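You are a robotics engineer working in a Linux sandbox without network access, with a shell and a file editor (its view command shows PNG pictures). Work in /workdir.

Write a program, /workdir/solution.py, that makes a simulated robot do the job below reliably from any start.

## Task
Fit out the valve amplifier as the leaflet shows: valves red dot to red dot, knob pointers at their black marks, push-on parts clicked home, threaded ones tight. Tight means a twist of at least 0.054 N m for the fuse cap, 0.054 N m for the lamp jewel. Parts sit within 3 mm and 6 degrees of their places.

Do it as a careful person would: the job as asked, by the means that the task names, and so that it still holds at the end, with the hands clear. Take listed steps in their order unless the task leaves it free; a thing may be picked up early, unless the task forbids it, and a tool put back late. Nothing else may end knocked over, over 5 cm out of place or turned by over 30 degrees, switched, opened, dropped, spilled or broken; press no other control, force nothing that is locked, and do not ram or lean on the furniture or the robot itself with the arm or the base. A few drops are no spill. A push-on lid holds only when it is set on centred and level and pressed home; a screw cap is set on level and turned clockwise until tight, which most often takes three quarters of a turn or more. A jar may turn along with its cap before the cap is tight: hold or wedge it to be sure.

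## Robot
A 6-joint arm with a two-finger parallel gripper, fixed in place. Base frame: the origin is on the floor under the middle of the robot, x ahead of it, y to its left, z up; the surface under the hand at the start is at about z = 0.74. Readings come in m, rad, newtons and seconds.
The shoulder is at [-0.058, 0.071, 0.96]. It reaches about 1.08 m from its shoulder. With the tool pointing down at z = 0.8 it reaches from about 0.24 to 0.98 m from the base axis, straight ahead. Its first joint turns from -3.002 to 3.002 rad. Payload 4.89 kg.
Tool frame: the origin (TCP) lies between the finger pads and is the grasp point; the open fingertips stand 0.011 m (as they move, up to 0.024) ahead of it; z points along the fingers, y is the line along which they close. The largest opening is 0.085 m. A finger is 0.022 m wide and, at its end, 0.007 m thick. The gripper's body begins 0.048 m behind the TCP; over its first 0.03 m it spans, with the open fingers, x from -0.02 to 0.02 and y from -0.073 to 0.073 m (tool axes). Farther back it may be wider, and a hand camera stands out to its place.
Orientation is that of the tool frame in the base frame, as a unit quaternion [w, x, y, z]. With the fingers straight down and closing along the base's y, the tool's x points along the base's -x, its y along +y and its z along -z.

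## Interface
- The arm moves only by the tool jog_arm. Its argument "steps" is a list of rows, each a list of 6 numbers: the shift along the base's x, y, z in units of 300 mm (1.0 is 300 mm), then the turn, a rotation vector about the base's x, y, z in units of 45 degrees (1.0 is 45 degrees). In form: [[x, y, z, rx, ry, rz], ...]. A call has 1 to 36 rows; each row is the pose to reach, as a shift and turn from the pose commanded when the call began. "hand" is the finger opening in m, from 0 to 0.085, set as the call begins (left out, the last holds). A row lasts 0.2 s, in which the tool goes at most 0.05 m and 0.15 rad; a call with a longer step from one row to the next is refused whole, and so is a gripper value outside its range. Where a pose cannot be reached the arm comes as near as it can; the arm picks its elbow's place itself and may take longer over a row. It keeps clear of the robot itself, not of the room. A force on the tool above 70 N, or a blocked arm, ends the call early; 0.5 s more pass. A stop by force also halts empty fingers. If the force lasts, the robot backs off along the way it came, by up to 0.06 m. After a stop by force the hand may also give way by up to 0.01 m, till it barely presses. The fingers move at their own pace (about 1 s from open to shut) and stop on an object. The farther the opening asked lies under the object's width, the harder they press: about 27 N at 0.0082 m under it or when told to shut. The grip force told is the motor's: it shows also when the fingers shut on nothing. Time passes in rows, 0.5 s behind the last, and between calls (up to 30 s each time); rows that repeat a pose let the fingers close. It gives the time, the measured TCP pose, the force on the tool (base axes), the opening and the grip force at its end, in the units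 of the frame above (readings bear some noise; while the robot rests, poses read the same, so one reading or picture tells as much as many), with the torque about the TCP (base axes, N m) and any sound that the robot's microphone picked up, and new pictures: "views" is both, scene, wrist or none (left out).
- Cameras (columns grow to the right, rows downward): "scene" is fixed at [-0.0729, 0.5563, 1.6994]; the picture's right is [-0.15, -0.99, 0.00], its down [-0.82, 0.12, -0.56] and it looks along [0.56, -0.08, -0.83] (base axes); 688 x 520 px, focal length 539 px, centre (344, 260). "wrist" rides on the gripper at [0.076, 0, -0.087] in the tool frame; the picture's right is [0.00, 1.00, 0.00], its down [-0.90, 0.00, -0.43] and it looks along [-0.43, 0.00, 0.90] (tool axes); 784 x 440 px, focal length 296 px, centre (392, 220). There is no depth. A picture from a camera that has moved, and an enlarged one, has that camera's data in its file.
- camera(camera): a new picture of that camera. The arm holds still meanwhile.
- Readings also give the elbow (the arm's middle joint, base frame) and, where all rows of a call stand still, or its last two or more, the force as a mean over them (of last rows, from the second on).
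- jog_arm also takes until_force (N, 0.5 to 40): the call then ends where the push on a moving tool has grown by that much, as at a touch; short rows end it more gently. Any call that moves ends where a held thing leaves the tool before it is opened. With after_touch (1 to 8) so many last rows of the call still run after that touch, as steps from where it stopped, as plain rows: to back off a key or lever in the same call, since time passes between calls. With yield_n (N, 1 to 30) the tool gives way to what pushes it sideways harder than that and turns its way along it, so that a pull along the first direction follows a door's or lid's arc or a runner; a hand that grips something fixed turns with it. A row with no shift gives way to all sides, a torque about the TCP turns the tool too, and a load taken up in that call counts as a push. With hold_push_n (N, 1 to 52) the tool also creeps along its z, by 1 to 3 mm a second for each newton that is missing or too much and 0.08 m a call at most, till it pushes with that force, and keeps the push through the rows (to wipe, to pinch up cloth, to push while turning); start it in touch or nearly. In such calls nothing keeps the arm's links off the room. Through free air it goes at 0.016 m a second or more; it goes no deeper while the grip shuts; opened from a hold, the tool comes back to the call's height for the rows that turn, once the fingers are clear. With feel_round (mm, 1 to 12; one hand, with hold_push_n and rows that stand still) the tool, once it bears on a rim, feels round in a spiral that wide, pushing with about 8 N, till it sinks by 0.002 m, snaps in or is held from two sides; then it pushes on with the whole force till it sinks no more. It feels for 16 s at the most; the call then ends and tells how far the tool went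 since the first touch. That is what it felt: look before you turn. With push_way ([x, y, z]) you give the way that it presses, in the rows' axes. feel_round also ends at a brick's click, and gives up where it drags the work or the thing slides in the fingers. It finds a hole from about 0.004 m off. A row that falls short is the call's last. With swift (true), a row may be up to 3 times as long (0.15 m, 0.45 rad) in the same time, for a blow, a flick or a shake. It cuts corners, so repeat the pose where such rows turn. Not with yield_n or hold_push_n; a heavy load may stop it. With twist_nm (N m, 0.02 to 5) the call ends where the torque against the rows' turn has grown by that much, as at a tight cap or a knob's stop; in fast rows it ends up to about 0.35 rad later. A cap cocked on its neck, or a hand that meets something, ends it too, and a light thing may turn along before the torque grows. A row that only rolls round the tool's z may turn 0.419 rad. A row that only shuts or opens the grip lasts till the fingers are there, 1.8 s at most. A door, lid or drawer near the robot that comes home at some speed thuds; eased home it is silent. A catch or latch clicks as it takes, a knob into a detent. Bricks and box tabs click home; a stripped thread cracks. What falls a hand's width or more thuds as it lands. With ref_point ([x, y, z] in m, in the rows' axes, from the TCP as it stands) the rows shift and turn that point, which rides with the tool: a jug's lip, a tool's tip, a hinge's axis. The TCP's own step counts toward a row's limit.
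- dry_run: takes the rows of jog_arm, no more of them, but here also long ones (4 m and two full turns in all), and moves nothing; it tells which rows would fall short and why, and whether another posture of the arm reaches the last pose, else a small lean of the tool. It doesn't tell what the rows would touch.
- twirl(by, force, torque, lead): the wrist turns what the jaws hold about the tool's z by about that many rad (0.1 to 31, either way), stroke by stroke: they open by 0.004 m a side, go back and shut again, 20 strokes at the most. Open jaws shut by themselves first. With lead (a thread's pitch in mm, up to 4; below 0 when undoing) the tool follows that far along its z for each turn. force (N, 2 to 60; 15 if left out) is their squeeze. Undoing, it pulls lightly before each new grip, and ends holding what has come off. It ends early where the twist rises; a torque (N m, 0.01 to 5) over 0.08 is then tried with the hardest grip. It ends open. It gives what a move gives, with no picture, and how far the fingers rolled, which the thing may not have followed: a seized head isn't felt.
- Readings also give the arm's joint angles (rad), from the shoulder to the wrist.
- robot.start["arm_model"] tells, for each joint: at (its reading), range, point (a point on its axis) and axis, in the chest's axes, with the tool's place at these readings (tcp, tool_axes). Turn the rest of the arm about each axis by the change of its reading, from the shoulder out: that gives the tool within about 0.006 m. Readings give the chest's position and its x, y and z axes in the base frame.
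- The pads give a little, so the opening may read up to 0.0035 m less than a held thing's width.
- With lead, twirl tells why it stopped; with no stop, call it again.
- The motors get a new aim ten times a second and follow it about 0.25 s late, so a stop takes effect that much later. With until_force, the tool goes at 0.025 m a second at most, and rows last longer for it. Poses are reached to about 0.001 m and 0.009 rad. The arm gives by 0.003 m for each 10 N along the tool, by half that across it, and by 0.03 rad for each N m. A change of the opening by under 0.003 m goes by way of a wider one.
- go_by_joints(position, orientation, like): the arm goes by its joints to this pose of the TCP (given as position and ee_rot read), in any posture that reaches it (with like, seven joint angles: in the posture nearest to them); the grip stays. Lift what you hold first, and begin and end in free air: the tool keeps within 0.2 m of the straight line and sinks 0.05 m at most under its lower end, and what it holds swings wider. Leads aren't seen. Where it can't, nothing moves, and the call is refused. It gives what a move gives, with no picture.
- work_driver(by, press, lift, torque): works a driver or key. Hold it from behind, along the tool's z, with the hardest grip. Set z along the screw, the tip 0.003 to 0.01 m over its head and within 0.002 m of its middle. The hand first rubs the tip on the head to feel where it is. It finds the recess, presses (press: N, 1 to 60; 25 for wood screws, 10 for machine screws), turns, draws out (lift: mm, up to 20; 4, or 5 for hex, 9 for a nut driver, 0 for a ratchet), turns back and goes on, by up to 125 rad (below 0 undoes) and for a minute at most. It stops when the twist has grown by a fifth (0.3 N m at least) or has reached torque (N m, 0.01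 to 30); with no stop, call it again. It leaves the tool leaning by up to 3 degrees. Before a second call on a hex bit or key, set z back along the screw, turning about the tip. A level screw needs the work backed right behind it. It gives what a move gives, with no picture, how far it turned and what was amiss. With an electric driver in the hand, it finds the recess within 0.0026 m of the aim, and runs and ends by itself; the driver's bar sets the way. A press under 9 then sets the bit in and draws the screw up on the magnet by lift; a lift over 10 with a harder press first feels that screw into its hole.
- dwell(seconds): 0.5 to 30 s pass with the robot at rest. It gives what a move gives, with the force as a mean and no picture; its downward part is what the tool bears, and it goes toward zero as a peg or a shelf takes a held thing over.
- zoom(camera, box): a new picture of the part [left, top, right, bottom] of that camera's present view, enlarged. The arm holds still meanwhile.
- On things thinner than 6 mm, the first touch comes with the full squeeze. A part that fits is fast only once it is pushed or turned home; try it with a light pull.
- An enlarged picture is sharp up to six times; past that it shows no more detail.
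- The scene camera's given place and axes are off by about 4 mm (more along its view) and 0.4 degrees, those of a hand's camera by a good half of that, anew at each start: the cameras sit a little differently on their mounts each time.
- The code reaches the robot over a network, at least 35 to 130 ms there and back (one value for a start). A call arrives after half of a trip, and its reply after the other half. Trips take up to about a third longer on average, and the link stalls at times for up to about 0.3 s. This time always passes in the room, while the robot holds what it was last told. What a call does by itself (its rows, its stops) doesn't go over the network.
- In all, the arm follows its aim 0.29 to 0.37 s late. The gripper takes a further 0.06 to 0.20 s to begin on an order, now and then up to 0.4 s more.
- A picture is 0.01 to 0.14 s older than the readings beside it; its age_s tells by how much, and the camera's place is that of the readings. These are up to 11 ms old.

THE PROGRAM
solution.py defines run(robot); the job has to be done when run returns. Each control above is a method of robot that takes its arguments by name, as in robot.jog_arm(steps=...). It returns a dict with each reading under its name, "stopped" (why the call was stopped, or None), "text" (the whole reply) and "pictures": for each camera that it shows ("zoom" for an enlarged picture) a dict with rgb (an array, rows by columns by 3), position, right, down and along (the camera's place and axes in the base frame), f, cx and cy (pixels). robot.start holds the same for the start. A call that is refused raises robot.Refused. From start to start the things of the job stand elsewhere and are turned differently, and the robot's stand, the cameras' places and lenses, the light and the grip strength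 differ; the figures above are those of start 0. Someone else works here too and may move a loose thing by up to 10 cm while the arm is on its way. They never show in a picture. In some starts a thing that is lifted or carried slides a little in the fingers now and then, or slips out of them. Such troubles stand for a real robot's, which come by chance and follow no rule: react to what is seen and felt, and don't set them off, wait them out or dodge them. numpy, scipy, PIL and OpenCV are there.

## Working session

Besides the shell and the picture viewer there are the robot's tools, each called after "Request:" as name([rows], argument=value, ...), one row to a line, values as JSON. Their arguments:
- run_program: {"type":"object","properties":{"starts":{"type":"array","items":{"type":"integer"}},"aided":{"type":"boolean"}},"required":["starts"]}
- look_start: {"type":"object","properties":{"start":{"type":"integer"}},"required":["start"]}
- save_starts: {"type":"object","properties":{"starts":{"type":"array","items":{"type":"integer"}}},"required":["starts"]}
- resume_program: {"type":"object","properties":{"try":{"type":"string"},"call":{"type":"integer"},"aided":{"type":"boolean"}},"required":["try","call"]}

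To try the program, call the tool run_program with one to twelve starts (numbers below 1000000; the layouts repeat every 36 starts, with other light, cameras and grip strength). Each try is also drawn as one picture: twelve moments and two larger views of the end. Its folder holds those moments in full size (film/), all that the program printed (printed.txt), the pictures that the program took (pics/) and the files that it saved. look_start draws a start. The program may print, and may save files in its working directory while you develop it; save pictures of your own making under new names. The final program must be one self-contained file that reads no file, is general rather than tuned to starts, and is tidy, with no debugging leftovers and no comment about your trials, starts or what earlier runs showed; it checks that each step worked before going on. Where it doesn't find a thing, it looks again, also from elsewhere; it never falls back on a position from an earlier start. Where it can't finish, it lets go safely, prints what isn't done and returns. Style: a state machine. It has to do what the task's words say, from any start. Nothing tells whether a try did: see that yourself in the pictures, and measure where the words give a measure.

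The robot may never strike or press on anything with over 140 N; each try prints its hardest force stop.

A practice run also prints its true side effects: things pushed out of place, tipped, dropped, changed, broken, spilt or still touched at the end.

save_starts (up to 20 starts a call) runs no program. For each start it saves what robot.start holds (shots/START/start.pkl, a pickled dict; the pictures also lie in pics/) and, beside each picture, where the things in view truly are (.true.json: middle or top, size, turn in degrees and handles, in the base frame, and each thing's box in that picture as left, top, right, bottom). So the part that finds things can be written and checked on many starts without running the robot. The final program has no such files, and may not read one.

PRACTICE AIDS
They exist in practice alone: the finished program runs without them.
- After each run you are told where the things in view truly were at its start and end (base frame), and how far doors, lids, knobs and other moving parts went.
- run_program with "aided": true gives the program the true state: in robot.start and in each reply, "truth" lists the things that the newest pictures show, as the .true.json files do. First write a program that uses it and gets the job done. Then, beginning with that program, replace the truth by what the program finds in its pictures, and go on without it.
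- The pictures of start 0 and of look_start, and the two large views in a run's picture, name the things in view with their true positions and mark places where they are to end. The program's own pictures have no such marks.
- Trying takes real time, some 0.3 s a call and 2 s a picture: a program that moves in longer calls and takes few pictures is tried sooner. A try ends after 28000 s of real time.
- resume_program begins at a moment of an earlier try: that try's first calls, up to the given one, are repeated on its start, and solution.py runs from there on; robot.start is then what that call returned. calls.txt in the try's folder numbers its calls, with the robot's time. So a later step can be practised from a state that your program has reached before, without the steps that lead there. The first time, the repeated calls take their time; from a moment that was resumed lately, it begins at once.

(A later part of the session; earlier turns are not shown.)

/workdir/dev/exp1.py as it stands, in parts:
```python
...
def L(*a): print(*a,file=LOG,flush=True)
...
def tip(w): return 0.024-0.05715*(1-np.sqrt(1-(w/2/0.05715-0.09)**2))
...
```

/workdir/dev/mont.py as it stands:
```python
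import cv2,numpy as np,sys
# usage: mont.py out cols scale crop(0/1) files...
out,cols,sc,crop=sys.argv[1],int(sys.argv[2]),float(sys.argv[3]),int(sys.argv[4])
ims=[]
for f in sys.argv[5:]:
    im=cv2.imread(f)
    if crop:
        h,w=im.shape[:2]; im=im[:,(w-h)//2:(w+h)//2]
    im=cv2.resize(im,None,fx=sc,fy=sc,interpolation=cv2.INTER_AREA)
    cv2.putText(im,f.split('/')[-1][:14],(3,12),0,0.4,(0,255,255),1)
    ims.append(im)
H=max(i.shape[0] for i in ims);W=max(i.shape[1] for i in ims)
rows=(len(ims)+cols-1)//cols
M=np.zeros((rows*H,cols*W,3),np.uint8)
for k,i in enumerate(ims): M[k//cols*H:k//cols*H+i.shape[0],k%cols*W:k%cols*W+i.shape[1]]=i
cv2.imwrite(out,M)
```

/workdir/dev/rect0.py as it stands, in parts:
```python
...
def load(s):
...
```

```bash
cd /workdir; sed 's/  */ /g' runs/008_start10/log.txt | awk '/=====/{k++} k>=5' | grep -v fine | sed 's/T \[[^]]*\]//; s/None//' | cut -c1-200 | awk '/ins/{split($0,a,"F \\["); split(a[2],b,"\\]"); split(b[1],c,","); if (c[3]+0<1.8 && $0 !~ /heard|stop/ && (n++%4)) next} {print}' | tail -62; grep -c . runs/008_start10/calls.txt; grep -i "stop" runs/008_start10/calls.txt runs/008_start10/printed.txt | head; P=runs/008_start10/pics; python3 dev/mont.py view/b.png 7 0.6 1 $(ls $P/*_zoom.png)
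```

```text
 ins [-0.2 -0.6 16.1] F [-0.8, 0.6, -0.3]  w 0.0121 34.4  stops so far: 3, the hardest at 70 N
 ins [-0.3 -0.3 15. ] F [0.1, -0.1, -0.2]  w 0.0121 34.3  stops so far: 3, the hardest at 70 N
 ins [-0.2 -0.4 13.9] F [0.2, -0.3, 0.5]  w 0.0121 34.6  stops so far: 3, the hardest at 70 N
 ins [-0.3 0.6 13. ] F [0.3, 0.6, -0.5]  w 0.0121 34.4  stops so far: 3, the hardest at 70 N
 ins [-0.3 0.5 12.1] F [-0.2, 0.2, -0.8]  w 0.0121 35.0  stops so far: 3, the hardest at 70 N
 ins [-0.5 0.5 11.1] F [-0.5, 0.6, -0.6]  w 0.0121 34.5  stops so far: 3, the hardest at 70 N
 ins [-0.6 0.4 10.2] F [0.7, 0.2, 0.6]  w 0.0121 34.4  stops so far: 3, the hardest at 70 N
 ins [-0.5 0.3 8.9] F [-0.8, 0.6, 0.7]  w 0.0121 34.4  stops so far: 3, the hardest at 70 N
 ins [-0.6 0.4 7.7] F [0.4, -0.4, -0.8]  w 0.0121 35.2  stops so far: 3, the hardest at 70 N
 ins [-0.6 0. 6.9] F [0.0, 1.4, -0.5]  w 0.0121 34.8  stops so far: 3, the hardest at 70 N
 ins [-0.4 -0.1 6.1] F [-1.8, 1.4, 1.8]  w 0.0121 34.8  stops so far: 3, the hardest at 70 N
 ins [-0.5 0.1 5.2] F [0.2, 0.7, -0.5]  w 0.0121 34.7  stops so far: 3, the hardest at 70 N
 ins [-0.5 0.1 4.9] F [-0.7, 0.6, 2.9]  w 0.0121 35.2  stops so far: 3, the hardest at 70 N
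 ins [-0.8 0.2 4.1] F [-0.5, 1.1, 3.0]  w 0.0121 35.1  heard: snap | stops so far: 3, the hardest at 70 N
 ins [-0.8 0.1 4.1] F [-0.9, 0.9, 3.7]  w 0.0121 34.0  stops so far: 3, the hardest at 70 N
 ins [-0.8 0.1 4. ] F [-2.1, 3.7, 8.5]  w 0.0121 35.1  stops so far: 3, the hardest at 70 N
 ins [-0.8 0.1 4. ] F [-1.3, 1.3, 10.3]  w 0.0121 34.7  stops so far: 3, the hardest at 70 N
 ins [-0.7 0. 4. ] F [-1.8, 5.0, 14.0]  w 0.0121 34.8  stops so far: 3, the hardest at 70 N
 ins [-0.7 0.1 4. ] F [-2.1, 2.5, 15.0]  w 0.0121 34.5  stops so far: 3, the hardest at 70 N
 ins [-0.7 0. 3.9] F [-1.5, 3.6, 16.5]  w 0.0121 34.8  stops so far: 3, the hardest at 70 N
 ins [-0.7 0. 3.9] F [-2.9, 3.8, 19.8]  w 0.0121 34.8  stops so far: 3, the hardest at 70 N
 ins [-0.7 0. 3.7] F [-3.8, 4.9, 22.0]  w 0.0121 34.7  stops so far: 3, the hardest at 70 N
 ins [-0.2 -0.2 2.6] F [-3.7, 4.1, 22.3]  w 0.0121 34.6  stops so far: 3, the hardest at 70 N
 ins [-0.2 -0.3 2.4] F [-4.4, 3.6, 22.0]  w 0.0121 35.1  stops so far: 3, the hardest at 70 N
open [-0.2 -0.3 2.4] F [0.6, -0.4, -0.1]  w 0.0217 0.0  stops so far: 3, the hardest at 70 N
up [-0.6 0.3 42.8] F [0.1, 0.4, -0.1]  w 0.0217 0.0  stops so far: 3, the hardest at 70 N
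[('pointer knob', [0.519, -0.308, 0.809], -143.0, 0, [0.801, 0.816])]
===== {'name': 'glass fuse', 'centre': [0.725, -0.143, 0.76], 'size': [0.006, 0.006, 0.032], 'yaw': -129.0, 'tilt': 0, 'foot_top_z': [0.744, 0.776]}
gripped [ 0.9 -0.7 -0.4] F [-0.4, 0.8, 0.6]  w 0.0063 33.7  stops so far: 3, the hardest at 70 N
lifted [ 0.2 -0.7 30.5] F [-0.1, 0.2, 0.1]  w 0.0063 33.8  stops so far: 3, the hardest at 70 N
carried [-283. -221.6 197.1] F [-0.2, -0.8, -0.2]  w 0.0063 33.7  stops so far: 3, the hardest at 70 N
 ins [-0. -0.6 24.8] F [-0.7, 0.3, 0.1]  w 0.0063 33.6  stops so far: 3, the hardest at 70 N
 ins [-0.1 -0.3 23.9] F [-0.4, 0.0, 0.0]  w 0.0063 33.8  stops so far: 3, the hardest at 70 N
 ins [-0.2 0.5 22.9] F [-0.1, 0.9, -0.3]  w 0.0063 33.4  stops so far: 3, the hardest at 70 N
 ins [-0.2 0.5 22.3] F [-0.4, -1.0, 1.2]  w 0.0063 33.4  stops so far: 3, the hardest at 70 N
 ins [ 0.1 0.1 21.6] F [0.2, -0.7, 3.0]  w 0.0063 33.8  stops so far: 3, the hardest at 70 N
 ins [ 0.1 -0. 21.6] F [-0.5, -1.0, 2.8]  w 0.0063 32.9  stops so far: 3, the hardest at 70 N
 ins [ 0.3 0.2 18.8] F [0.6, -2.3, 0.3]  w 0.0063 33.5  stops so far: 3, the hardest at 70 N
 ins [-0. 0.1 17.5] F [-0.3, -0.9, 0.7]  w 0.0063 33.1  stops so far: 3, the hardest at 70 N
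 ins [ 0.1 0.2 16.6] F [0.5, -0.1, 0.6]  w 0.0063 33.6  stops so far: 3, the hardest at 70 N
 ins [ 0.2 -0. 15.3] F [0.0, -0.2, 0.8]  w 0.0063 33.3  stops so far: 3, the hardest at 70 N
 ins [ 0.2 -0. 15.3] F [-0.4, 1.2, 0.3]  w 0.0063 33.6  stops so far: 3, the hardest at 70 N
 ins [ 0.2 -0.2 13.4] F [-0.2, -0.4, 0.1]  w 0.0063 33.5  stops so far: 3, the hardest at 70 N
 ins [ 0.2 -0.2 13.4] F [-0.1, 0.3, -0.5]  w 0.0063 32.9  stops so far: 3, the hardest at 70 N
 ins [ 0.1 -0.2 12.5] F [0.1, -0.6, 0.5]  w 0.0063 33.4  stops so far: 3, the hardest at 70 N
 ins [ 0.1 0.1 11.2] F [0.0, 0.9, -0.2]  w 0.0063 33.5  stops so far: 3, the hardest at 70 N
 ins [-0. -0.2 9.5] F [-0.1, -0.1, 0.8]  w 0.0063 33.7  stops so far: 3, the hardest at 70 N
 ins [-0. -0.2 9.5] F [1.2, 0.2, 1.1]  w 0.0063 33.4  stops so far: 3, the hardest at 70 N
 ins [0.3 0.1 8.7] F [0.9, -2.2, 0.4]  w 0.0063 34.0  stops so far: 3, the hardest at 70 N
 ins [ 0.2 -0. 7.3] F [0.7, -3.0, 1.6]  w 0.0063 33.7  stops so far: 3, the hardest at 70 N
 ins [ 0.2 -0. 6.8] F [0.8, -3.0, 1.5]  w 0.0063 33.4  stops so far: 3, the hardest at 70 N
 ins [0.3 0.1 5.1] F [0.2, -2.3, 0.3]  w 0.0063 33.6  stops so far: 3, the hardest at 70 N
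 ins [0.3 0.1 4.6] F [1.3, -3.6, 1.2]  w 0.0063 32.7  stops so far: 3, the hardest at 70 N
 ins [ 0.3 -0.1 3.6] F [0.4, -2.9, 1.9]  w 0.0063 33.7  stops so far: 3, the hardest at 70 N
 ins [ 0.3 -0.3 2.2] F [0.5, -2.9, 1.2]  w 0.0063 33.1  stops so far: 3, the hardest at 70 N
 ins [ 0.3 -0.3 1.7] F [1.1, -3.7, 1.4]  w 0.0063 33.4  stops so far: 3, the hardest at 70 N
 ins [ 0.3 -0.3 0.8] F [0.9, -3.1, 1.6]  w 0.0063 33.5  stops so far: 3, the hardest at 70 N
 ins [ 0.5 -0.3 0.5] F [-2.2, -2.6, 4.6]  w 0.0063 33.6  stops so far: 3, the hardest at 70 N
 ins [ 0.4 -0.4 0.5] F [0.0, -1.2, 8.4]  w 0.0063 33.5  stops so far: 3, the hardest at 70 N
open [ 0.4 -0.5 0.5] F [-0.2, -0.1, -0.4]  w 0.016 0.0  stops so far: 3, the hardest at 70 N
up [ 0.4 0.8 48.7] F [0.6, -1.3, 0.1]  w 0.016 0.0  stops so far: 3, the hardest at 70 N
[('glass fuse', [0.441, -0.365, 0.814], -169.0, 0, [0.798, 0.83])]
414
```

View /workdir/view/b.png

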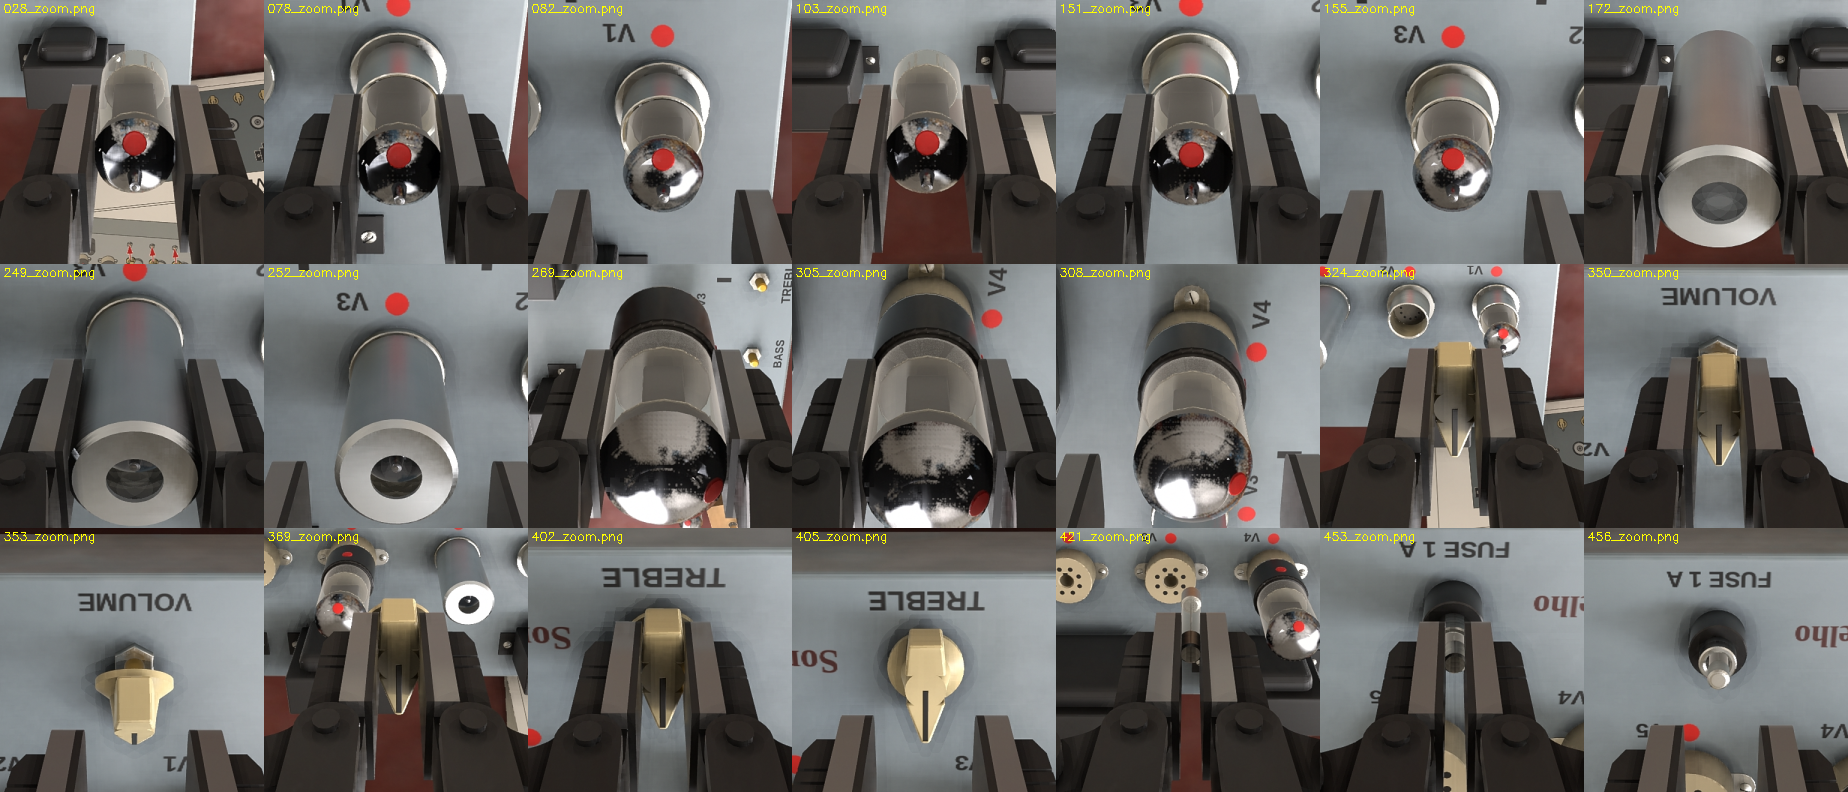

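```bash
cd /workdir; sed 's/  */ /g' runs/008_start10/log.txt | awk '/=====/{k++} k==5' | grep -v fine | sed 's/T \[[^]]*\]//; s/None//' | cut -c1-260 | tail -16;  sed 's/  */ /g' runs/008_start10/log.txt | awk '/=====/{k++} k==6' | head -8 | cut -c1-200; sed -n '305,325p' runs/008_start10/calls.txt | cut -c1-150
```

```text
 ins [-0.3 -0.4 13. ] F [0.0, -0.2, 4.8]  w 0.0122 35.1  
 ins [ 0. -0.4 12.9] F [-3.4, 0.3, 7.4]  w 0.0122 35.0  
 ins [-0.1 -0.4 12.9] F [-0.8, 2.1, 9.1]  w 0.0122 34.9  
 ins [-0.2 -0.4 12.8] F [-2.5, 0.6, 12.5]  w 0.0122 34.7  
 ins [ 0.2 -0.4 12. ] F [-2.2, 0.9, 13.6]  w 0.0122 34.7  
 ins [ 0.4 -1. 11.5] F [-1.7, 1.9, 13.6]  w 0.0122 34.9  
 ins [ 0.4 -0.7 11.4] F [-2.7, 0.8, 13.1]  w 0.0122 34.8  
 ins [ 0.5 -0.7 11.3] F [-2.8, -0.4, 15.7]  w 0.0122 34.2  
 ins [ 0.6 -0.7 11.3] F [-2.3, 0.1, 15.5]  w 0.0122 34.6  
 ins [ 0.6 -0.8 11.1] F [-4.3, 0.5, 20.9]  w 0.0122 34.8  
 ins [ 0.6 -0.8 11. ] F [-3.6, 0.0, 19.2]  w 0.0122 35.1  
 ins [ 0.6 -0.9 11. ] F [-4.4, 0.1, 23.2]  w 0.0122 34.7  
 ins [ 0.4 -0.9 11. ] F [-5.6, 3.4, 28.4]  w 0.0122 34.9  
open [ 0.3 -0.9 11.6] F [-0.2, -0.1, 0.6]  w 0.0218 0.0  
up [ 0.2 0.1 48.9] F [0.2, 0.0, 0.0]  w 0.0218 0.1  
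[('pointer knob', [0.61, -0.246, 0.812], -143.0, 46, [0.796, 0.828])]
===== {'name': 'pointer knob', 'centre': [0.187, -0.684, 0.748], 'size': [0.022, 0.03, 0.015], 'yaw': -49.0, 'tilt': 0, 'foot_top_z': [0.74, 0.755]}
 fine [ -1.7 0.9 -55.4] [ 13. -17. 1.]
 fine [-1.3 -0.5 0.2] [ 7. -14. -2.]
 fine [-1.5 -0.4 0.2] [ 11. -11. -4.]
 fine [-1.2 -1. -0. ] [ 6. -11. -8.]
 fine [-1.7 -0.8 -0.2] [ 5. -9. -4.]
gripped [ 1.1 0.8 -0.2] F [18.8, 13.7, 2.5] T [-1.45, 2.07, 0.53] w 0.0121 34.5 None stops so far: 3, the hardest at 70 N
lifted [ 3.9 5.5 19.1] F [21.4, 18.7, -16.6] T [-0.6, 1.05, 0.35] w 0.0121 34.8 None stops so far: 3, the hardest at 70 N
305 312.4 s jog_arm
306 313.3 s jog_arm
307 314.2 s jog_arm
308 315.1 s jog_arm
309 316.0 s jog_arm
310 316.9 s jog_arm
311 317.8 s jog_arm
312 317.9 s zoom
313 320.0 s jog_arm
314 321.1 s jog_arm
315 321.2 s zoom
316 322.6 s jog_arm
317 326.1 s jog_arm
318 327.6 s jog_arm
319 328.7 s jog_arm
320 329.9 s jog_arm
321 331.0 s jog_arm
322 332.1 s jog_arm
323 333.1 s jog_arm
324 334.0 s jog_arm
325 334.9 s jog_arm
```

```bash
cd /workdir
cat > dev/table0.py <<'E'
import json,pickle,numpy as np,cv2
from scipy.spatial.transform import Rotation as Rot
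out=[]
for s in (10,4,30,20,27,34):
    st=pickle.load(open(f'shots/{s}/start.pkl','rb')); p=st['pictures']['scene']
    th=json.load(open(f'shots/{s}/pics/000_scene.true.json'))['things']
    c=np.array(th[0]['centre'])
    R=np.array([p['right'],p['down'],p['along']]).T
    k=450
    xx,yy=np.meshgrid(np.arange(-0.75,0.75,1/k),np.arange(0.75,-0.75,-1/k))
    X=np.stack([xx+c[0],yy+c[1],0*xx+0.74],-1)
    q=(X-p['position'])@R
    u=(q[...,0]/q[...,2]*p['f']+p['cx']-.5).astype(np.float32);v=(q[...,1]/q[...,2]*p['f']+p['cy']-.5).astype(np.float32)
    im=cv2.remap(p['rgb'],u,v,cv2.INTER_LINEAR)[...,::-1].copy()
    for t in th:
        cv2.circle(im,(int((t['centre'][0]-c[0]+.75)*k),int((.75-t['centre'][1]+c[1])*k)),3,(0,255,255),-1)
    cv2.circle(im,(int((-c[0]+.75)*k),int((.75+c[1])*k)),8,(0,255,0),-1)
    cv2.putText(im,str(s),(10,30),0,1,(0,255,255),2)
    out.append(im)
cv2.imwrite('view/a.png',np.vstack([np.hstack(out[:3]),np.hstack(out[3:])]))
E
python3 dev/table0.py
```

```text
(no output)
```

View /workdir/view/a.png

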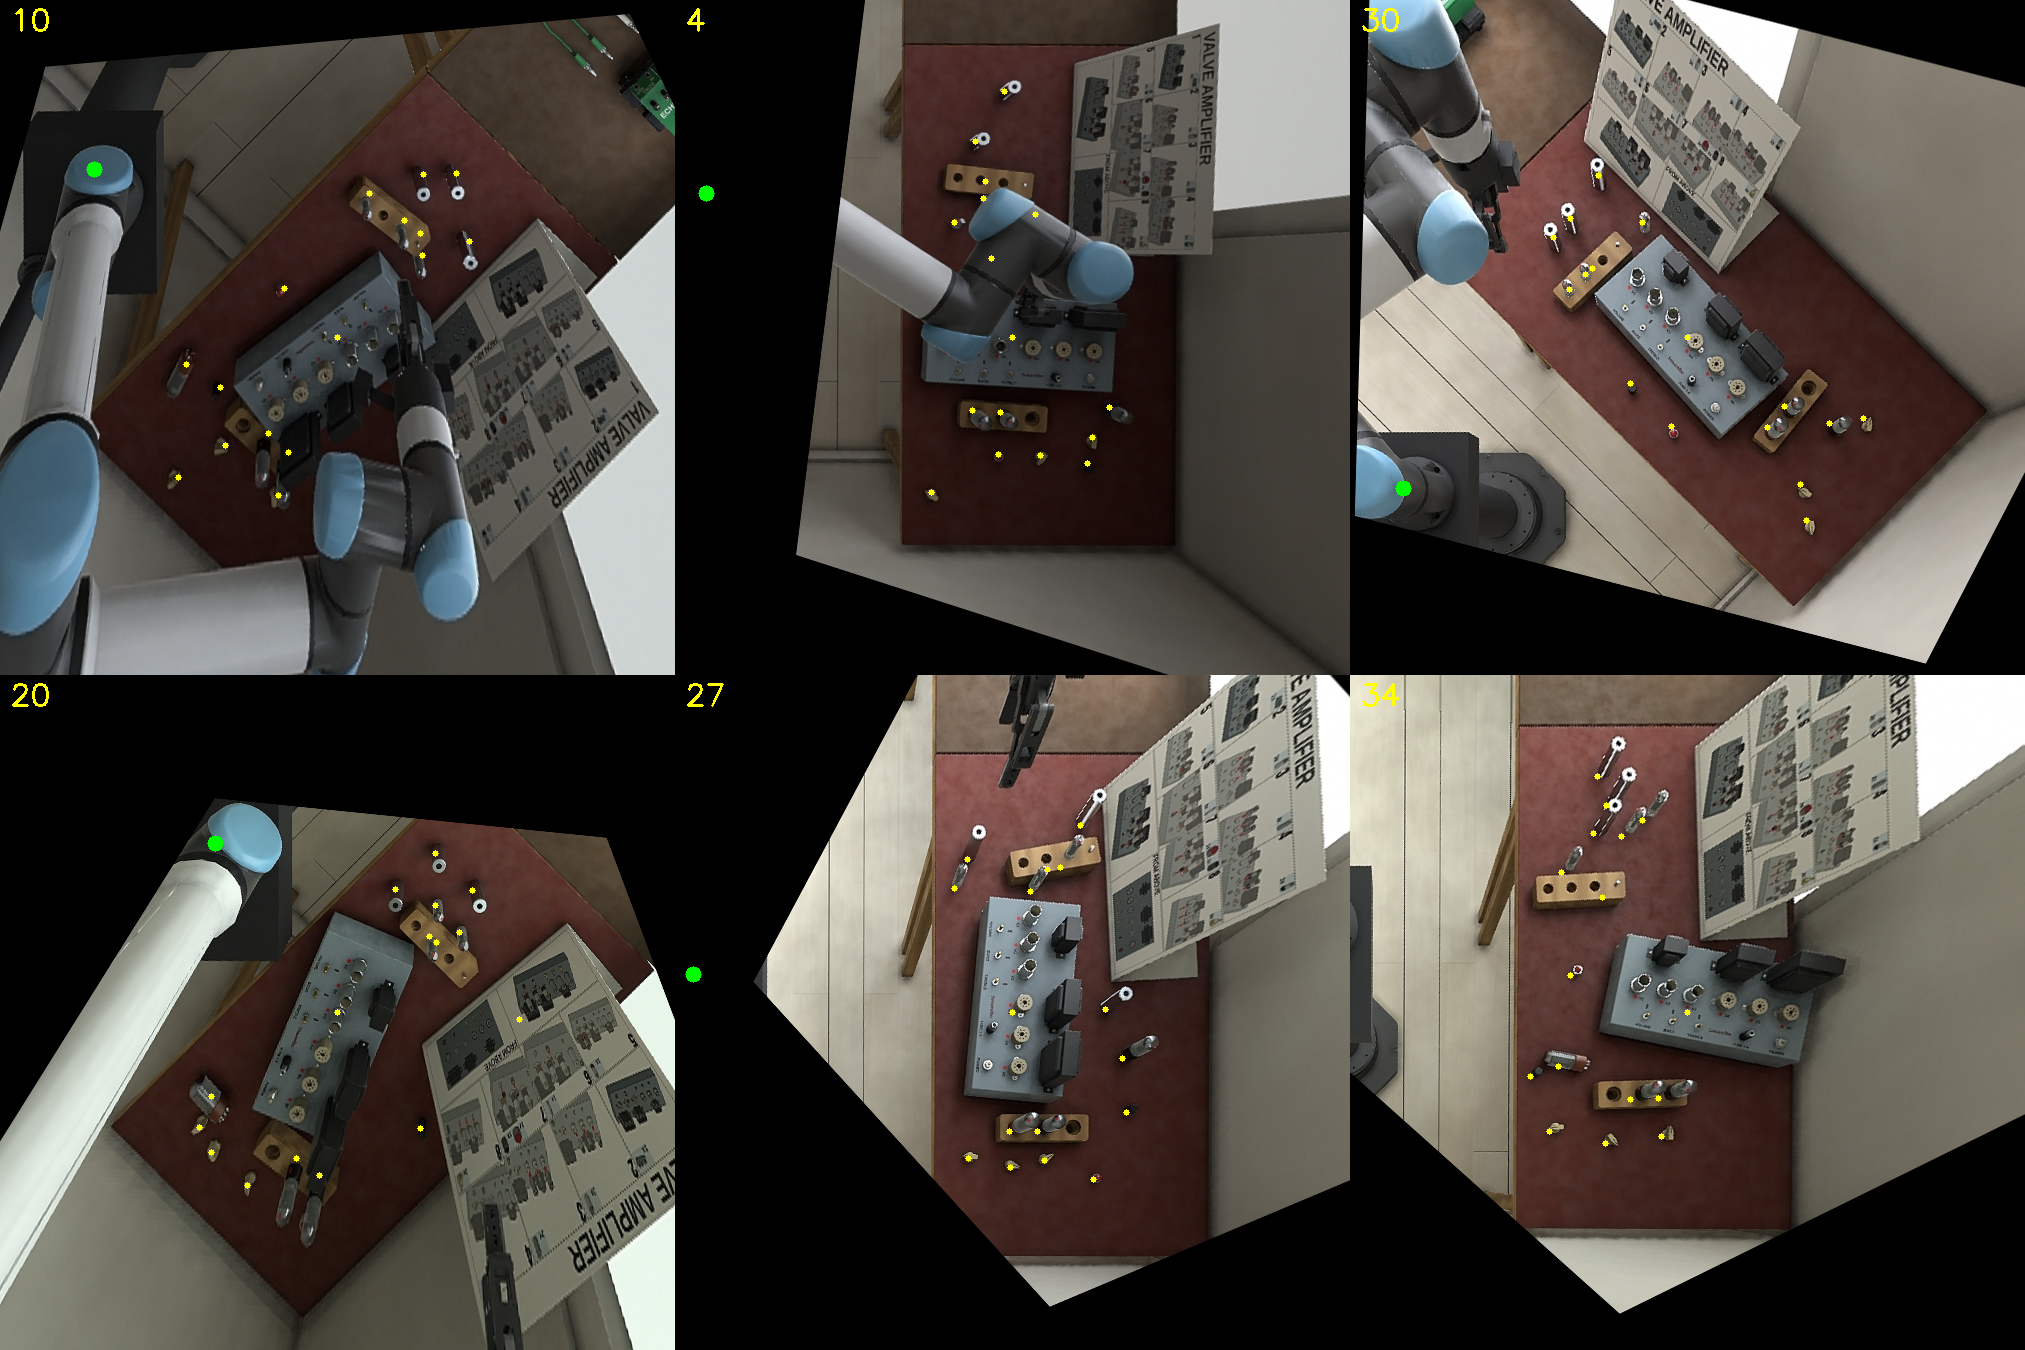

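```bash
cd /workdir; cat > dev/table1.py <<'E'
import json,pickle,numpy as np,cv2
from scipy.optimize import minimize
def ortho(p,k=200,x0=-0.4,y0=-1.3,nx=1.9,ny=2.6,z=0.74):
    R=np.array([p['right'],p['down'],p['along']]).T
    xx,yy=np.meshgrid(x0+np.arange(nx*k)/k,y0+np.arange(ny*k)/k)
    q=(np.stack([xx,yy,0*xx+z],-1)-p['position'])@R
    q[q[...,2]<0.05]=[9,9,1]
    u=(q[...,0]/q[...,2]*p['f']+p['cx']-.5).astype(np.float32);v=(q[...,1]/q[...,2]*p['f']+p['cy']-.5).astype(np.float32)
    return cv2.remap(p['rgb'],u,v,cv2.INTER_LINEAR),xx,yy
T={}
for s in list(range(40))+[72,73]:
    st=pickle.load(open(f'shots/{s}/start.pkl','rb')); p=st['pictures']['scene']
    im,xx,yy=ortho(p,400)
    l=np.log(cv2.GaussianBlur(im,(0,0),1).astype(np.float32)+2)
    a=l[...,0]-l[...,1]; b=l[...,1]-l[...,2]
    m=((a-b>0.3)&(a>0.35)).astype(np.uint8)
    m=cv2.morphologyEx(m,cv2.MORPH_OPEN,np.ones((5,5)))
    n,lab,stt,_=cv2.connectedComponentsWithStats(m)
    m=np.isin(lab,[i for i in range(1,n) if stt[i,4]>800])
    P=np.stack([xx[m],yy[m]],-1).astype(np.float32)
    (cx,cy),(w,h),ang=cv2.minAreaRect(P)
    if w>h: w,h,ang=h,w,ang+90
    ang=(ang+90)%180-90
    T[s]=(cx,cy,w,h,ang)
    print(s,'c %.3f %.3f size %.3f %.3f ang %.1f'%T[s],'a %.2f..%.2f b %.2f..%.2f'%(*np.percentile(a[m],[2,98]),*np.percentile(b[m],[2,98])),'R',np.percentile(im[m][:,0],[2,50,98]),st['chest position'][2],st['arm_model']['point'][0],'cam',np.round(p['position'],2),p['f'],st['pictures']['wrist']['f'])
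pickle.dump(T,open('dev/tables.pkl','wb'))
E
python3 dev/table1.py | cut -c1-170
```

```text
0 c 0.540 0.521 size 0.604 1.106 ang 45.2 a 0.46..0.76 b 0.05..0.25 R [ 34.  68. 122.] 0.96 [0.06, 0.0, 0.0] cam [-0.07  0.56  1.7 ] 539.4 296.1
1 c 0.647 -0.474 size 0.606 1.110 ang -45.0 a 0.43..0.72 b 0.03..0.24 R [25. 50. 90.] 0.96 [0.06, 0.0, 0.0] cam [0.65 0.38 1.55] 629.9 296.1
2 c 0.787 0.028 size 0.597 1.103 ang 0.5 a 0.43..0.69 b 0.04..0.23 R [28. 52. 85.] 0.96 [0.06, 0.0, 0.0] cam [-0.02  1.26  1.89] 714.3 296.1
3 c 0.434 -0.549 size 0.609 1.119 ang -44.8 a 0.47..0.74 b 0.07..0.27 R [ 27.  54. 100.] 0.9599 [0.06, 0.0, 0.0] cam [0.44 0.38 1.49] 639.5 296.1
4 c 0.739 -0.226 size 0.602 1.107 ang 0.0 a 0.47..0.90 b 0.04..0.31 R [15. 38. 78.] 0.96 [0.06, 0.0, 0.0] cam [ 0.2  -0.15  2.17] 714.3 296.1
5 c 0.670 0.295 size 0.601 1.106 ang 45.5 a 0.48..0.74 b 0.06..0.25 R [ 36.  63. 114.] 0.9599 [0.06, 0.0, 0.0] cam [0.01 0.29 1.76] 551.3 296.1
6 c 0.605 0.505 size 0.607 1.109 ang 45.3 a 0.47..0.64 b 0.06..0.19 R [ 25.  73. 114.] 0.96 [0.06, 0.0, 0.0] cam [-0.41  0.59  1.15] 656.0 296.1
7 c 0.803 0.011 size 0.610 1.118 ang 0.0 a 0.46..0.67 b 0.06..0.21 R [ 37.  68. 106.] 0.9602 [0.06, 0.0, 0.0] cam [0.54 0.78 1.49] 552.9 296.1
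8 c 0.882 -0.161 size 0.595 1.097 ang 0.0 a 0.49..0.73 b 0.08..0.27 R [29. 57. 94.] 0.9599 [0.06, 0.0, 0.0] cam [0.26 0.57 1.45] 669.2 296.1
9 c 0.700 0.480 size 0.597 1.097 ang 45.2 a 0.38..0.61 b 0.02..0.17 R [ 39.  58. 102.] 0.9599 [0.06, 0.0, 0.0] cam [-0.    0.78  1.59] 515.5 296.1
10 c 0.563 -0.388 size 0.589 1.101 ang -44.7 a 0.46..0.78 b 0.03..0.25 R [23. 45. 79.] 0.96 [0.06, 0.0, 0.0] cam [0.47 1.03 1.98] 714.3 296.1
11 c 0.511 -0.458 size 0.599 1.101 ang -45.0 a 0.47..0.74 b 0.07..0.27 R [31. 50. 94.] 0.9601 [0.06, 0.0, 0.0] cam [0.88 0.61 1.76] 714.3 296.1
12 c 0.545 0.490 size 0.604 1.115 ang 45.4 a 0.45..0.69 b 0.04..0.21 R [ 36.  60. 114.] 0.96 [0.06, 0.0, 0.0] cam [-0.2   0.53  1.64] 552.0 296.1
13 c 0.191 0.732 size 0.605 1.092 ang -90.0 a 0.45..0.68 b 0.05..0.23 R [30. 61. 95.] 0.96 [0.06, 0.0, 0.0] cam [-0.58  0.34  1.52] 610.2 296.1
14 c 0.597 0.508 size 0.605 1.108 ang 45.0 a 0.53..0.92 b 0.09..0.37 R [20. 40. 67.] 0.9601 [0.06, 0.0, 0.0] cam [0.24 0.34 1.86] 478.8 296.1
15 c 0.637 -0.334 size 0.605 1.107 ang 0.0 a 0.48..0.76 b 0.08..0.29 R [32. 58. 91.] 0.96 [0.06, 0.0, 0.0] cam [0.28 0.34 1.6 ] 525.5 296.1
16 c 0.644 -0.404 size 0.608 1.095 ang -45.2 a 0.47..0.71 b 0.07..0.24 R [ 34.  61. 102.] 0.9601 [0.06, 0.0, 0.0] cam [0.99 0.34 1.47] 593.3 296.1
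17 c 0.891 -0.025 size 0.605 1.113 ang 0.4 a 0.48..0.75 b 0.07..0.27 R [27. 46. 85.] 0.96 [0.06, 0.0, 0.0] cam [0.47 1.14 1.63] 714.3 296.1
18 c 0.575 -0.391 size 0.603 1.108 ang -45.0 a 0.47..0.74 b 0.07..0.24 R [ 31.  67. 108.] 0.9597 [0.06, 0.0, 0.0] cam [0.61 0.44 1.64] 644.1 296.1
19 c 0.834 0.081 size 0.592 1.092 ang 0.0 a 0.46..0.68 b 0.08..0.23 R [ 45.  77. 139.] 0.96 [0.06, 0.0, 0.0] cam [0.31 0.73 1.58] 624.8 296.1
20 c 0.370 -0.451 size 0.597 1.092 ang -45.1 a 0.46..0.69 b 0.13..0.32 R [36. 55. 93.] 0.9599 [0.06, 0.0, 0.0] cam [0.47 0.4  1.43] 547.9 296.1
21 c 0.439 -0.528 size 0.599 1.094 ang -45.0 a 0.55..0.82 b 0.14..0.38 R [31. 56. 97.] 0.96 [0.06, 0.0, 0.0] cam [0.64 0.58 1.69] 714.3 296.1
22 c 0.783 -0.159 size 0.591 1.087 ang 0.2 a 0.48..0.72 b 0.06..0.23 R [30. 56. 92.] 0.9601 [0.06, 0.0, 0.0] cam [0.08 0.83 1.61] 714.3 296.1
23 c 0.544 -0.416 size 0.603 1.113 ang 0.0 a 0.42..0.74 b 0.05..0.29 R [ 29.  54. 105.] 0.9601 [0.06, 0.0, 0.0] cam [ 0.04 -0.87  1.72] 461.9 296.1
24 c 0.572 0.464 size 0.601 1.110 ang 44.8 a 0.46..0.69 b 0.09..0.27 R [ 39.  66. 106.] 0.9603 [0.06, 0.0, 0.0] cam [-0.17  0.74  1.62] 504.2 296.1
25 c 0.790 -0.090 size 0.605 1.120 ang 0.0 a 0.48..0.78 b 0.07..0.29 R [25. 46. 80.] 0.96 [0.06, 0.0, 0.0] cam [0.06 1.31 1.89] 714.3 296.1
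26 c 0.571 0.536 size 0.598 1.098 ang 44.7 a 0.50..0.78 b 0.11..0.34 R [ 31.  55. 102.] 0.9599 [0.06, 0.0, 0.0] cam [-0.43  0.7   1.84] 698.6 296.1
27 c 0.841 -0.067 size 0.603 1.115 ang 0.0 a 0.41..0.69 b 0.04..0.22 R [ 34.  62. 144.] 0.9602 [0.06, 0.0, 0.0] cam [ 0.3  -0.52  1.63] 591.0 296.1
28 c 0.569 -0.391 size 0.600 1.103 ang -44.9 a 0.48..0.78 b 0.04..0.25 R [24. 45. 87.] 0.96 [0.06, 0.0, 0.0] cam [0.55 0.52 1.49] 551.4 296.1
29 c 0.832 -0.074 size 0.600 1.107 ang 0.0 a 0.45..0.69 b 0.04..0.20 R [ 37.  60. 111.] 0.9601 [0.06, 0.0, 0.0] cam [0.46 0.69 1.55] 623.8 296.1
30 c 0.686 0.349 size 0.608 1.113 ang 45.2 a 0.42..0.69 b 0.04..0.21 R [ 37.  69. 132.] 0.9601 [0.06, 0.0, 0.0] cam [ 0.55 -0.11  1.85] 522.6 296.1
31 c 0.391 -0.473 size 0.454 1.082 ang -45.0 a 0.45..0.61 b 0.06..0.18 R [ 26.  63. 101.] 0.9601 [0.06, 0.0, 0.0] cam [0.51 0.53 1.09] 641.7 296.1
32 c 0.794 0.028 size 0.599 1.103 ang 0.4 a 0.49..0.71 b 0.08..0.25 R [ 43.  66. 119.] 0.9598 [0.06, 0.0, 0.0] cam [0.39 1.16 1.62] 714.3 296.1
33 c 0.667 0.580 size 0.601 1.105 ang 45.3 a 0.43..0.64 b 0.07..0.22 R [ 38.  68. 117.] 0.9599 [0.06, 0.0, 0.0] cam [-0.13  0.74  1.53] 582.7 296.1
34 c 0.803 -0.063 size 0.606 1.112 ang -0.3 a 0.40..0.67 b 0.06..0.25 R [ 38.  78. 138.] 0.9599 [0.06, 0.0, 0.0] cam [ 0.22 -0.52  1.66] 493.9 296.1
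35 c 0.568 -0.407 size 0.608 1.127 ang -44.4 a 0.50..0.76 b 0.10..0.30 R [ 31.  58. 105.] 0.9599 [0.06, 0.0, 0.0] cam [0.59 0.52 1.45] 619.0 296.1
36 c 0.551 0.512 size 0.606 1.113 ang 45.2 a 0.45..0.80 b 0.06..0.31 R [22. 47. 87.] 0.9601 [0.06, 0.0, 0.0] cam [-0.72  0.78  2.09] 714.3 296.1
37 c 0.642 -0.468 size 0.602 1.104 ang -45.1 a 0.49..0.77 b 0.08..0.29 R [27. 57. 92.] 0.96 [0.06, 0.0, 0.0] cam [0.57 0.41 1.5 ] 557.7 296.1
38 c 0.781 0.025 size 0.598 1.100 ang 0.0 a 0.52..0.78 b 0.09..0.29 R [ 35.  68. 109.] 0.9601 [0.06, 0.0, 0.0] cam [0.4  0.62 1.64] 519.7 296.1
39 c 0.437 -0.536 size 0.599 1.107 ang -44.8 a 0.51..0.76 b 0.09..0.30 R [28. 55. 97.] 0.9601 [0.06, 0.0, 0.0] cam [0.76 0.66 1.58] 714.3 296.1
72 c 0.536 0.499 size 0.603 1.108 ang 44.9 a 0.49..0.77 b 0.06..0.27 R [25. 55. 92.] 0.9602 [0.06, 0.0, 0.0] cam [-0.6   0.55  1.62] 714.3 296.1
73 c 0.652 -0.464 size 0.603 1.100 ang -45.0 a 0.43..0.72 b 0.02..0.22 R [26. 50. 93.] 0.96 [0.06, 0.0, 0.0] cam [0.53 0.52 1.9 ] 714.3 296.1
```

```bash
cd /workdir; cat > dev/table2.py <<'E'
import json,pickle,numpy as np,cv2
T=pickle.load(open('dev/tables.pkl','rb'))
def r2(a): return np.array([[np.cos(a),-np.sin(a)],[np.sin(a),np.cos(a)]])
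k=1100
im=np.full((800,1350,3),255,np.uint8)
def px(p): return (int(675-p[1]*k),int(420-p[0]*k))
cv2.rectangle(im,px((-.3,-.55)),px((.3,.55)),(0,0,0))
col={'small valve':(255,0,0),'valve shield':(128,128,128),'output valve':(0,160,0),'rectifier valve':(0,120,255),'pointer knob':(0,200,200),'fuse cap':(0,0,0),'lamp jewel':(0,0,255),'glass fuse':(255,0,255)}
for s in range(36):
    cx,cy,w,h,ang=T[s]
    if s==31: continue
    ang=round(ang/45)*45
    if s==13: ang=90
    R=r2(np.radians(ang)); c=np.array([cx,cy])
    th={}
    for ss in (s,s+36,s+72):
      for cam in ('scene','wrist'):
        try: L=json.load(open(f'shots/{ss}/pics/000_{cam}.true.json'))['things']
        except: continue
        for t in L: th[(t['name'],tuple(t['centre']))]=t
    msg=''
    for t in th.values():
        p=(np.array(t['centre'][:2])-c)@R; y=np.radians(t['yaw']-ang)
        if t['name'] in col:
            cv2.circle(im,px(p),4,col[t['name']],-1 if t['tilt']<5 else 1)
            if t['tilt']>5: d=r2(y)[:,1]*0.05; msg+=' lying %s %s'%(t['name'][:4],p.round(2))
        elif t['name']=='amplifier chassis':
            S=[p+r2(y)@np.array(q)/1000 for q in ((-160,-7),(150,-7),(150,-67),(-132,-67))]
            cv2.polylines(im,[np.array([px(q) for q in S])],True,(255,200,200))
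            msg+=' ch yaw %d wallgap %.3f maxreach %.2f'%((t['yaw']-ang+180)%360-180,0.3-max(q[0] for q in S),max(np.hypot(*(c+R@q-[0.06,0])) for q in S))
        elif t['name']=='leaflet':
            msg+=' LEAF %s %d'%(p.round(3),t['yaw']-ang)
    P=np.array([t['centre'][:2] for t in th.values() if t['name'] in col]); rr=np.hypot(*(P-[0.06,0]).T)
    print(s,'base',((np.array([0.06,0])-c)@R).round(2),'reach %.2f-%.2f'%(rr.min(),rr.max()),msg)
cv2.imwrite('view/a.png',im)
E
python3 dev/table2.py
```

```text
0 base [-0.71 -0.03] reach 0.57-0.81  ch yaw -176 wallgap 0.106 maxreach 0.91
1 base [-0.75 -0.08] reach 0.53-0.88  ch yaw -93 wallgap 0.331 maxreach 0.75 lying rect [-0.21 -0.24]
2 base [-0.73 -0.03] reach 0.49-0.90  ch yaw -174 wallgap 0.105 maxreach 0.92
3 base [-0.65  0.12] reach 0.45-0.86  ch yaw -93 wallgap 0.346 maxreach 0.65 lying rect [-0.19 -0.35]
4 base [-0.68  0.23] reach 0.50-0.99  ch yaw -3 wallgap 0.210 maxreach 0.86
5 base [-0.64  0.22] reach 0.40-0.96  ch yaw -180 wallgap 0.168 maxreach 0.82
6 base [-0.74  0.03] reach 0.51-0.92  ch yaw -97 wallgap 0.343 maxreach 0.71 lying rect [-0.23 -0.26]
7 base [-0.74 -0.01] reach 0.52-0.82  ch yaw 169 wallgap 0.100 maxreach 0.95 lying smal [-0.06  0.22] lying rect [-0.25 -0.3 ]
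8 base [-0.82  0.16] reach 0.61-1.04  ch yaw -95 wallgap 0.323 maxreach 0.85
9 base [-0.79  0.11] reach 0.59-1.01  ch yaw 73 wallgap 0.305 maxreach 0.79
10 base [-0.63 -0.08] reach 0.45-0.81  ch yaw -98 wallgap 0.310 maxreach 0.66 lying rect [-0.22 -0.29]
11 base [-0.64  0.  ] reach 0.38-0.80  ch yaw -95 wallgap 0.371 maxreach 0.59 lying rect [-0.21 -0.37]
12 base [-0.69 -0.  ] reach 0.50-0.93  ch yaw -85 wallgap 0.362 maxreach 0.65
13 base [-0.73  0.13] reach 0.53-0.98  ch yaw 167 wallgap 0.125 maxreach 0.93 lying rect [-0.2  -0.26]
14 base [-0.74  0.02] reach 0.53-0.89  ch yaw -180 wallgap 0.128 maxreach 0.91
15 base [-0.58  0.33] reach 0.39-0.98  ch yaw -175 wallgap 0.084 maxreach 0.88 lying rect [-0.2  -0.33]
16 base [-0.7  -0.13] reach 0.48-0.87  ch yaw 173 wallgap 0.190 maxreach 0.81
17 base [-0.83  0.02] reach 0.61-1.02  ch yaw -87 wallgap 0.338 maxreach 0.82 lying rect [-0.23 -0.31]
18 base [-0.64 -0.09] reach 0.43-0.81  ch yaw 86 wallgap 0.263 maxreach 0.71
19 base [-0.77 -0.08] reach 0.54-0.88  ch yaw -93 wallgap 0.328 maxreach 0.78
20 base [-0.54  0.1 ] reach 0.36-0.76  ch yaw -68 wallgap 0.374 maxreach 0.53 lying rect [-0.19 -0.34] LEAF [0.174 0.26 ] -95
21 base [-0.64  0.11] reach 0.42-0.86  ch yaw -84 wallgap 0.348 maxreach 0.64
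22 base [-0.72  0.16] reach 0.54-0.91  ch yaw 2 wallgap 0.095 maxreach 0.98
23 base [-0.48  0.42] reach 0.27-0.89  ch yaw -90 wallgap 0.333 maxreach 0.74 LEAF [0.19  0.282] -90
24 base [-0.69  0.03] reach 0.44-0.95  ch yaw -8 wallgap 0.172 maxreach 0.84
25 base [-0.73  0.09] reach 0.54-0.92  ch yaw -90 wallgap 0.367 maxreach 0.70 lying rect [-0.22 -0.24]
26 base [-0.74 -0.02] reach 0.58-0.91  ch yaw 171 wallgap 0.147 maxreach 0.90
27 base [-0.78  0.07] reach 0.55-0.95  ch yaw -95 wallgap 0.425 maxreach 0.67
28 base [-0.64 -0.08] reach 0.46-0.84  ch yaw -95 wallgap 0.395 maxreach 0.58
29 base [-0.77  0.07] reach 0.54-0.95  ch yaw -82 wallgap 0.323 maxreach 0.79
30 base [-0.69  0.2 ] reach 0.50-0.97  ch yaw -93 wallgap 0.347 maxreach 0.70
32 base [-0.73 -0.03] reach 0.47-0.94  ch yaw -75 wallgap 0.342 maxreach 0.70 lying rect [-0.17 -0.35]
33 base [-0.84  0.02] reach 0.61-1.04  ch yaw -5 wallgap 0.148 maxreach 1.00
34 base [-0.74  0.06] reach 0.55-0.86  ch yaw -11 wallgap 0.082 maxreach 0.98 lying rect [-0.22 -0.2 ]
35 base [-0.65 -0.07] reach 0.41-0.86  ch yaw -86 wallgap 0.370 maxreach 0.60 lying rect [-0.21 -0.33]
```

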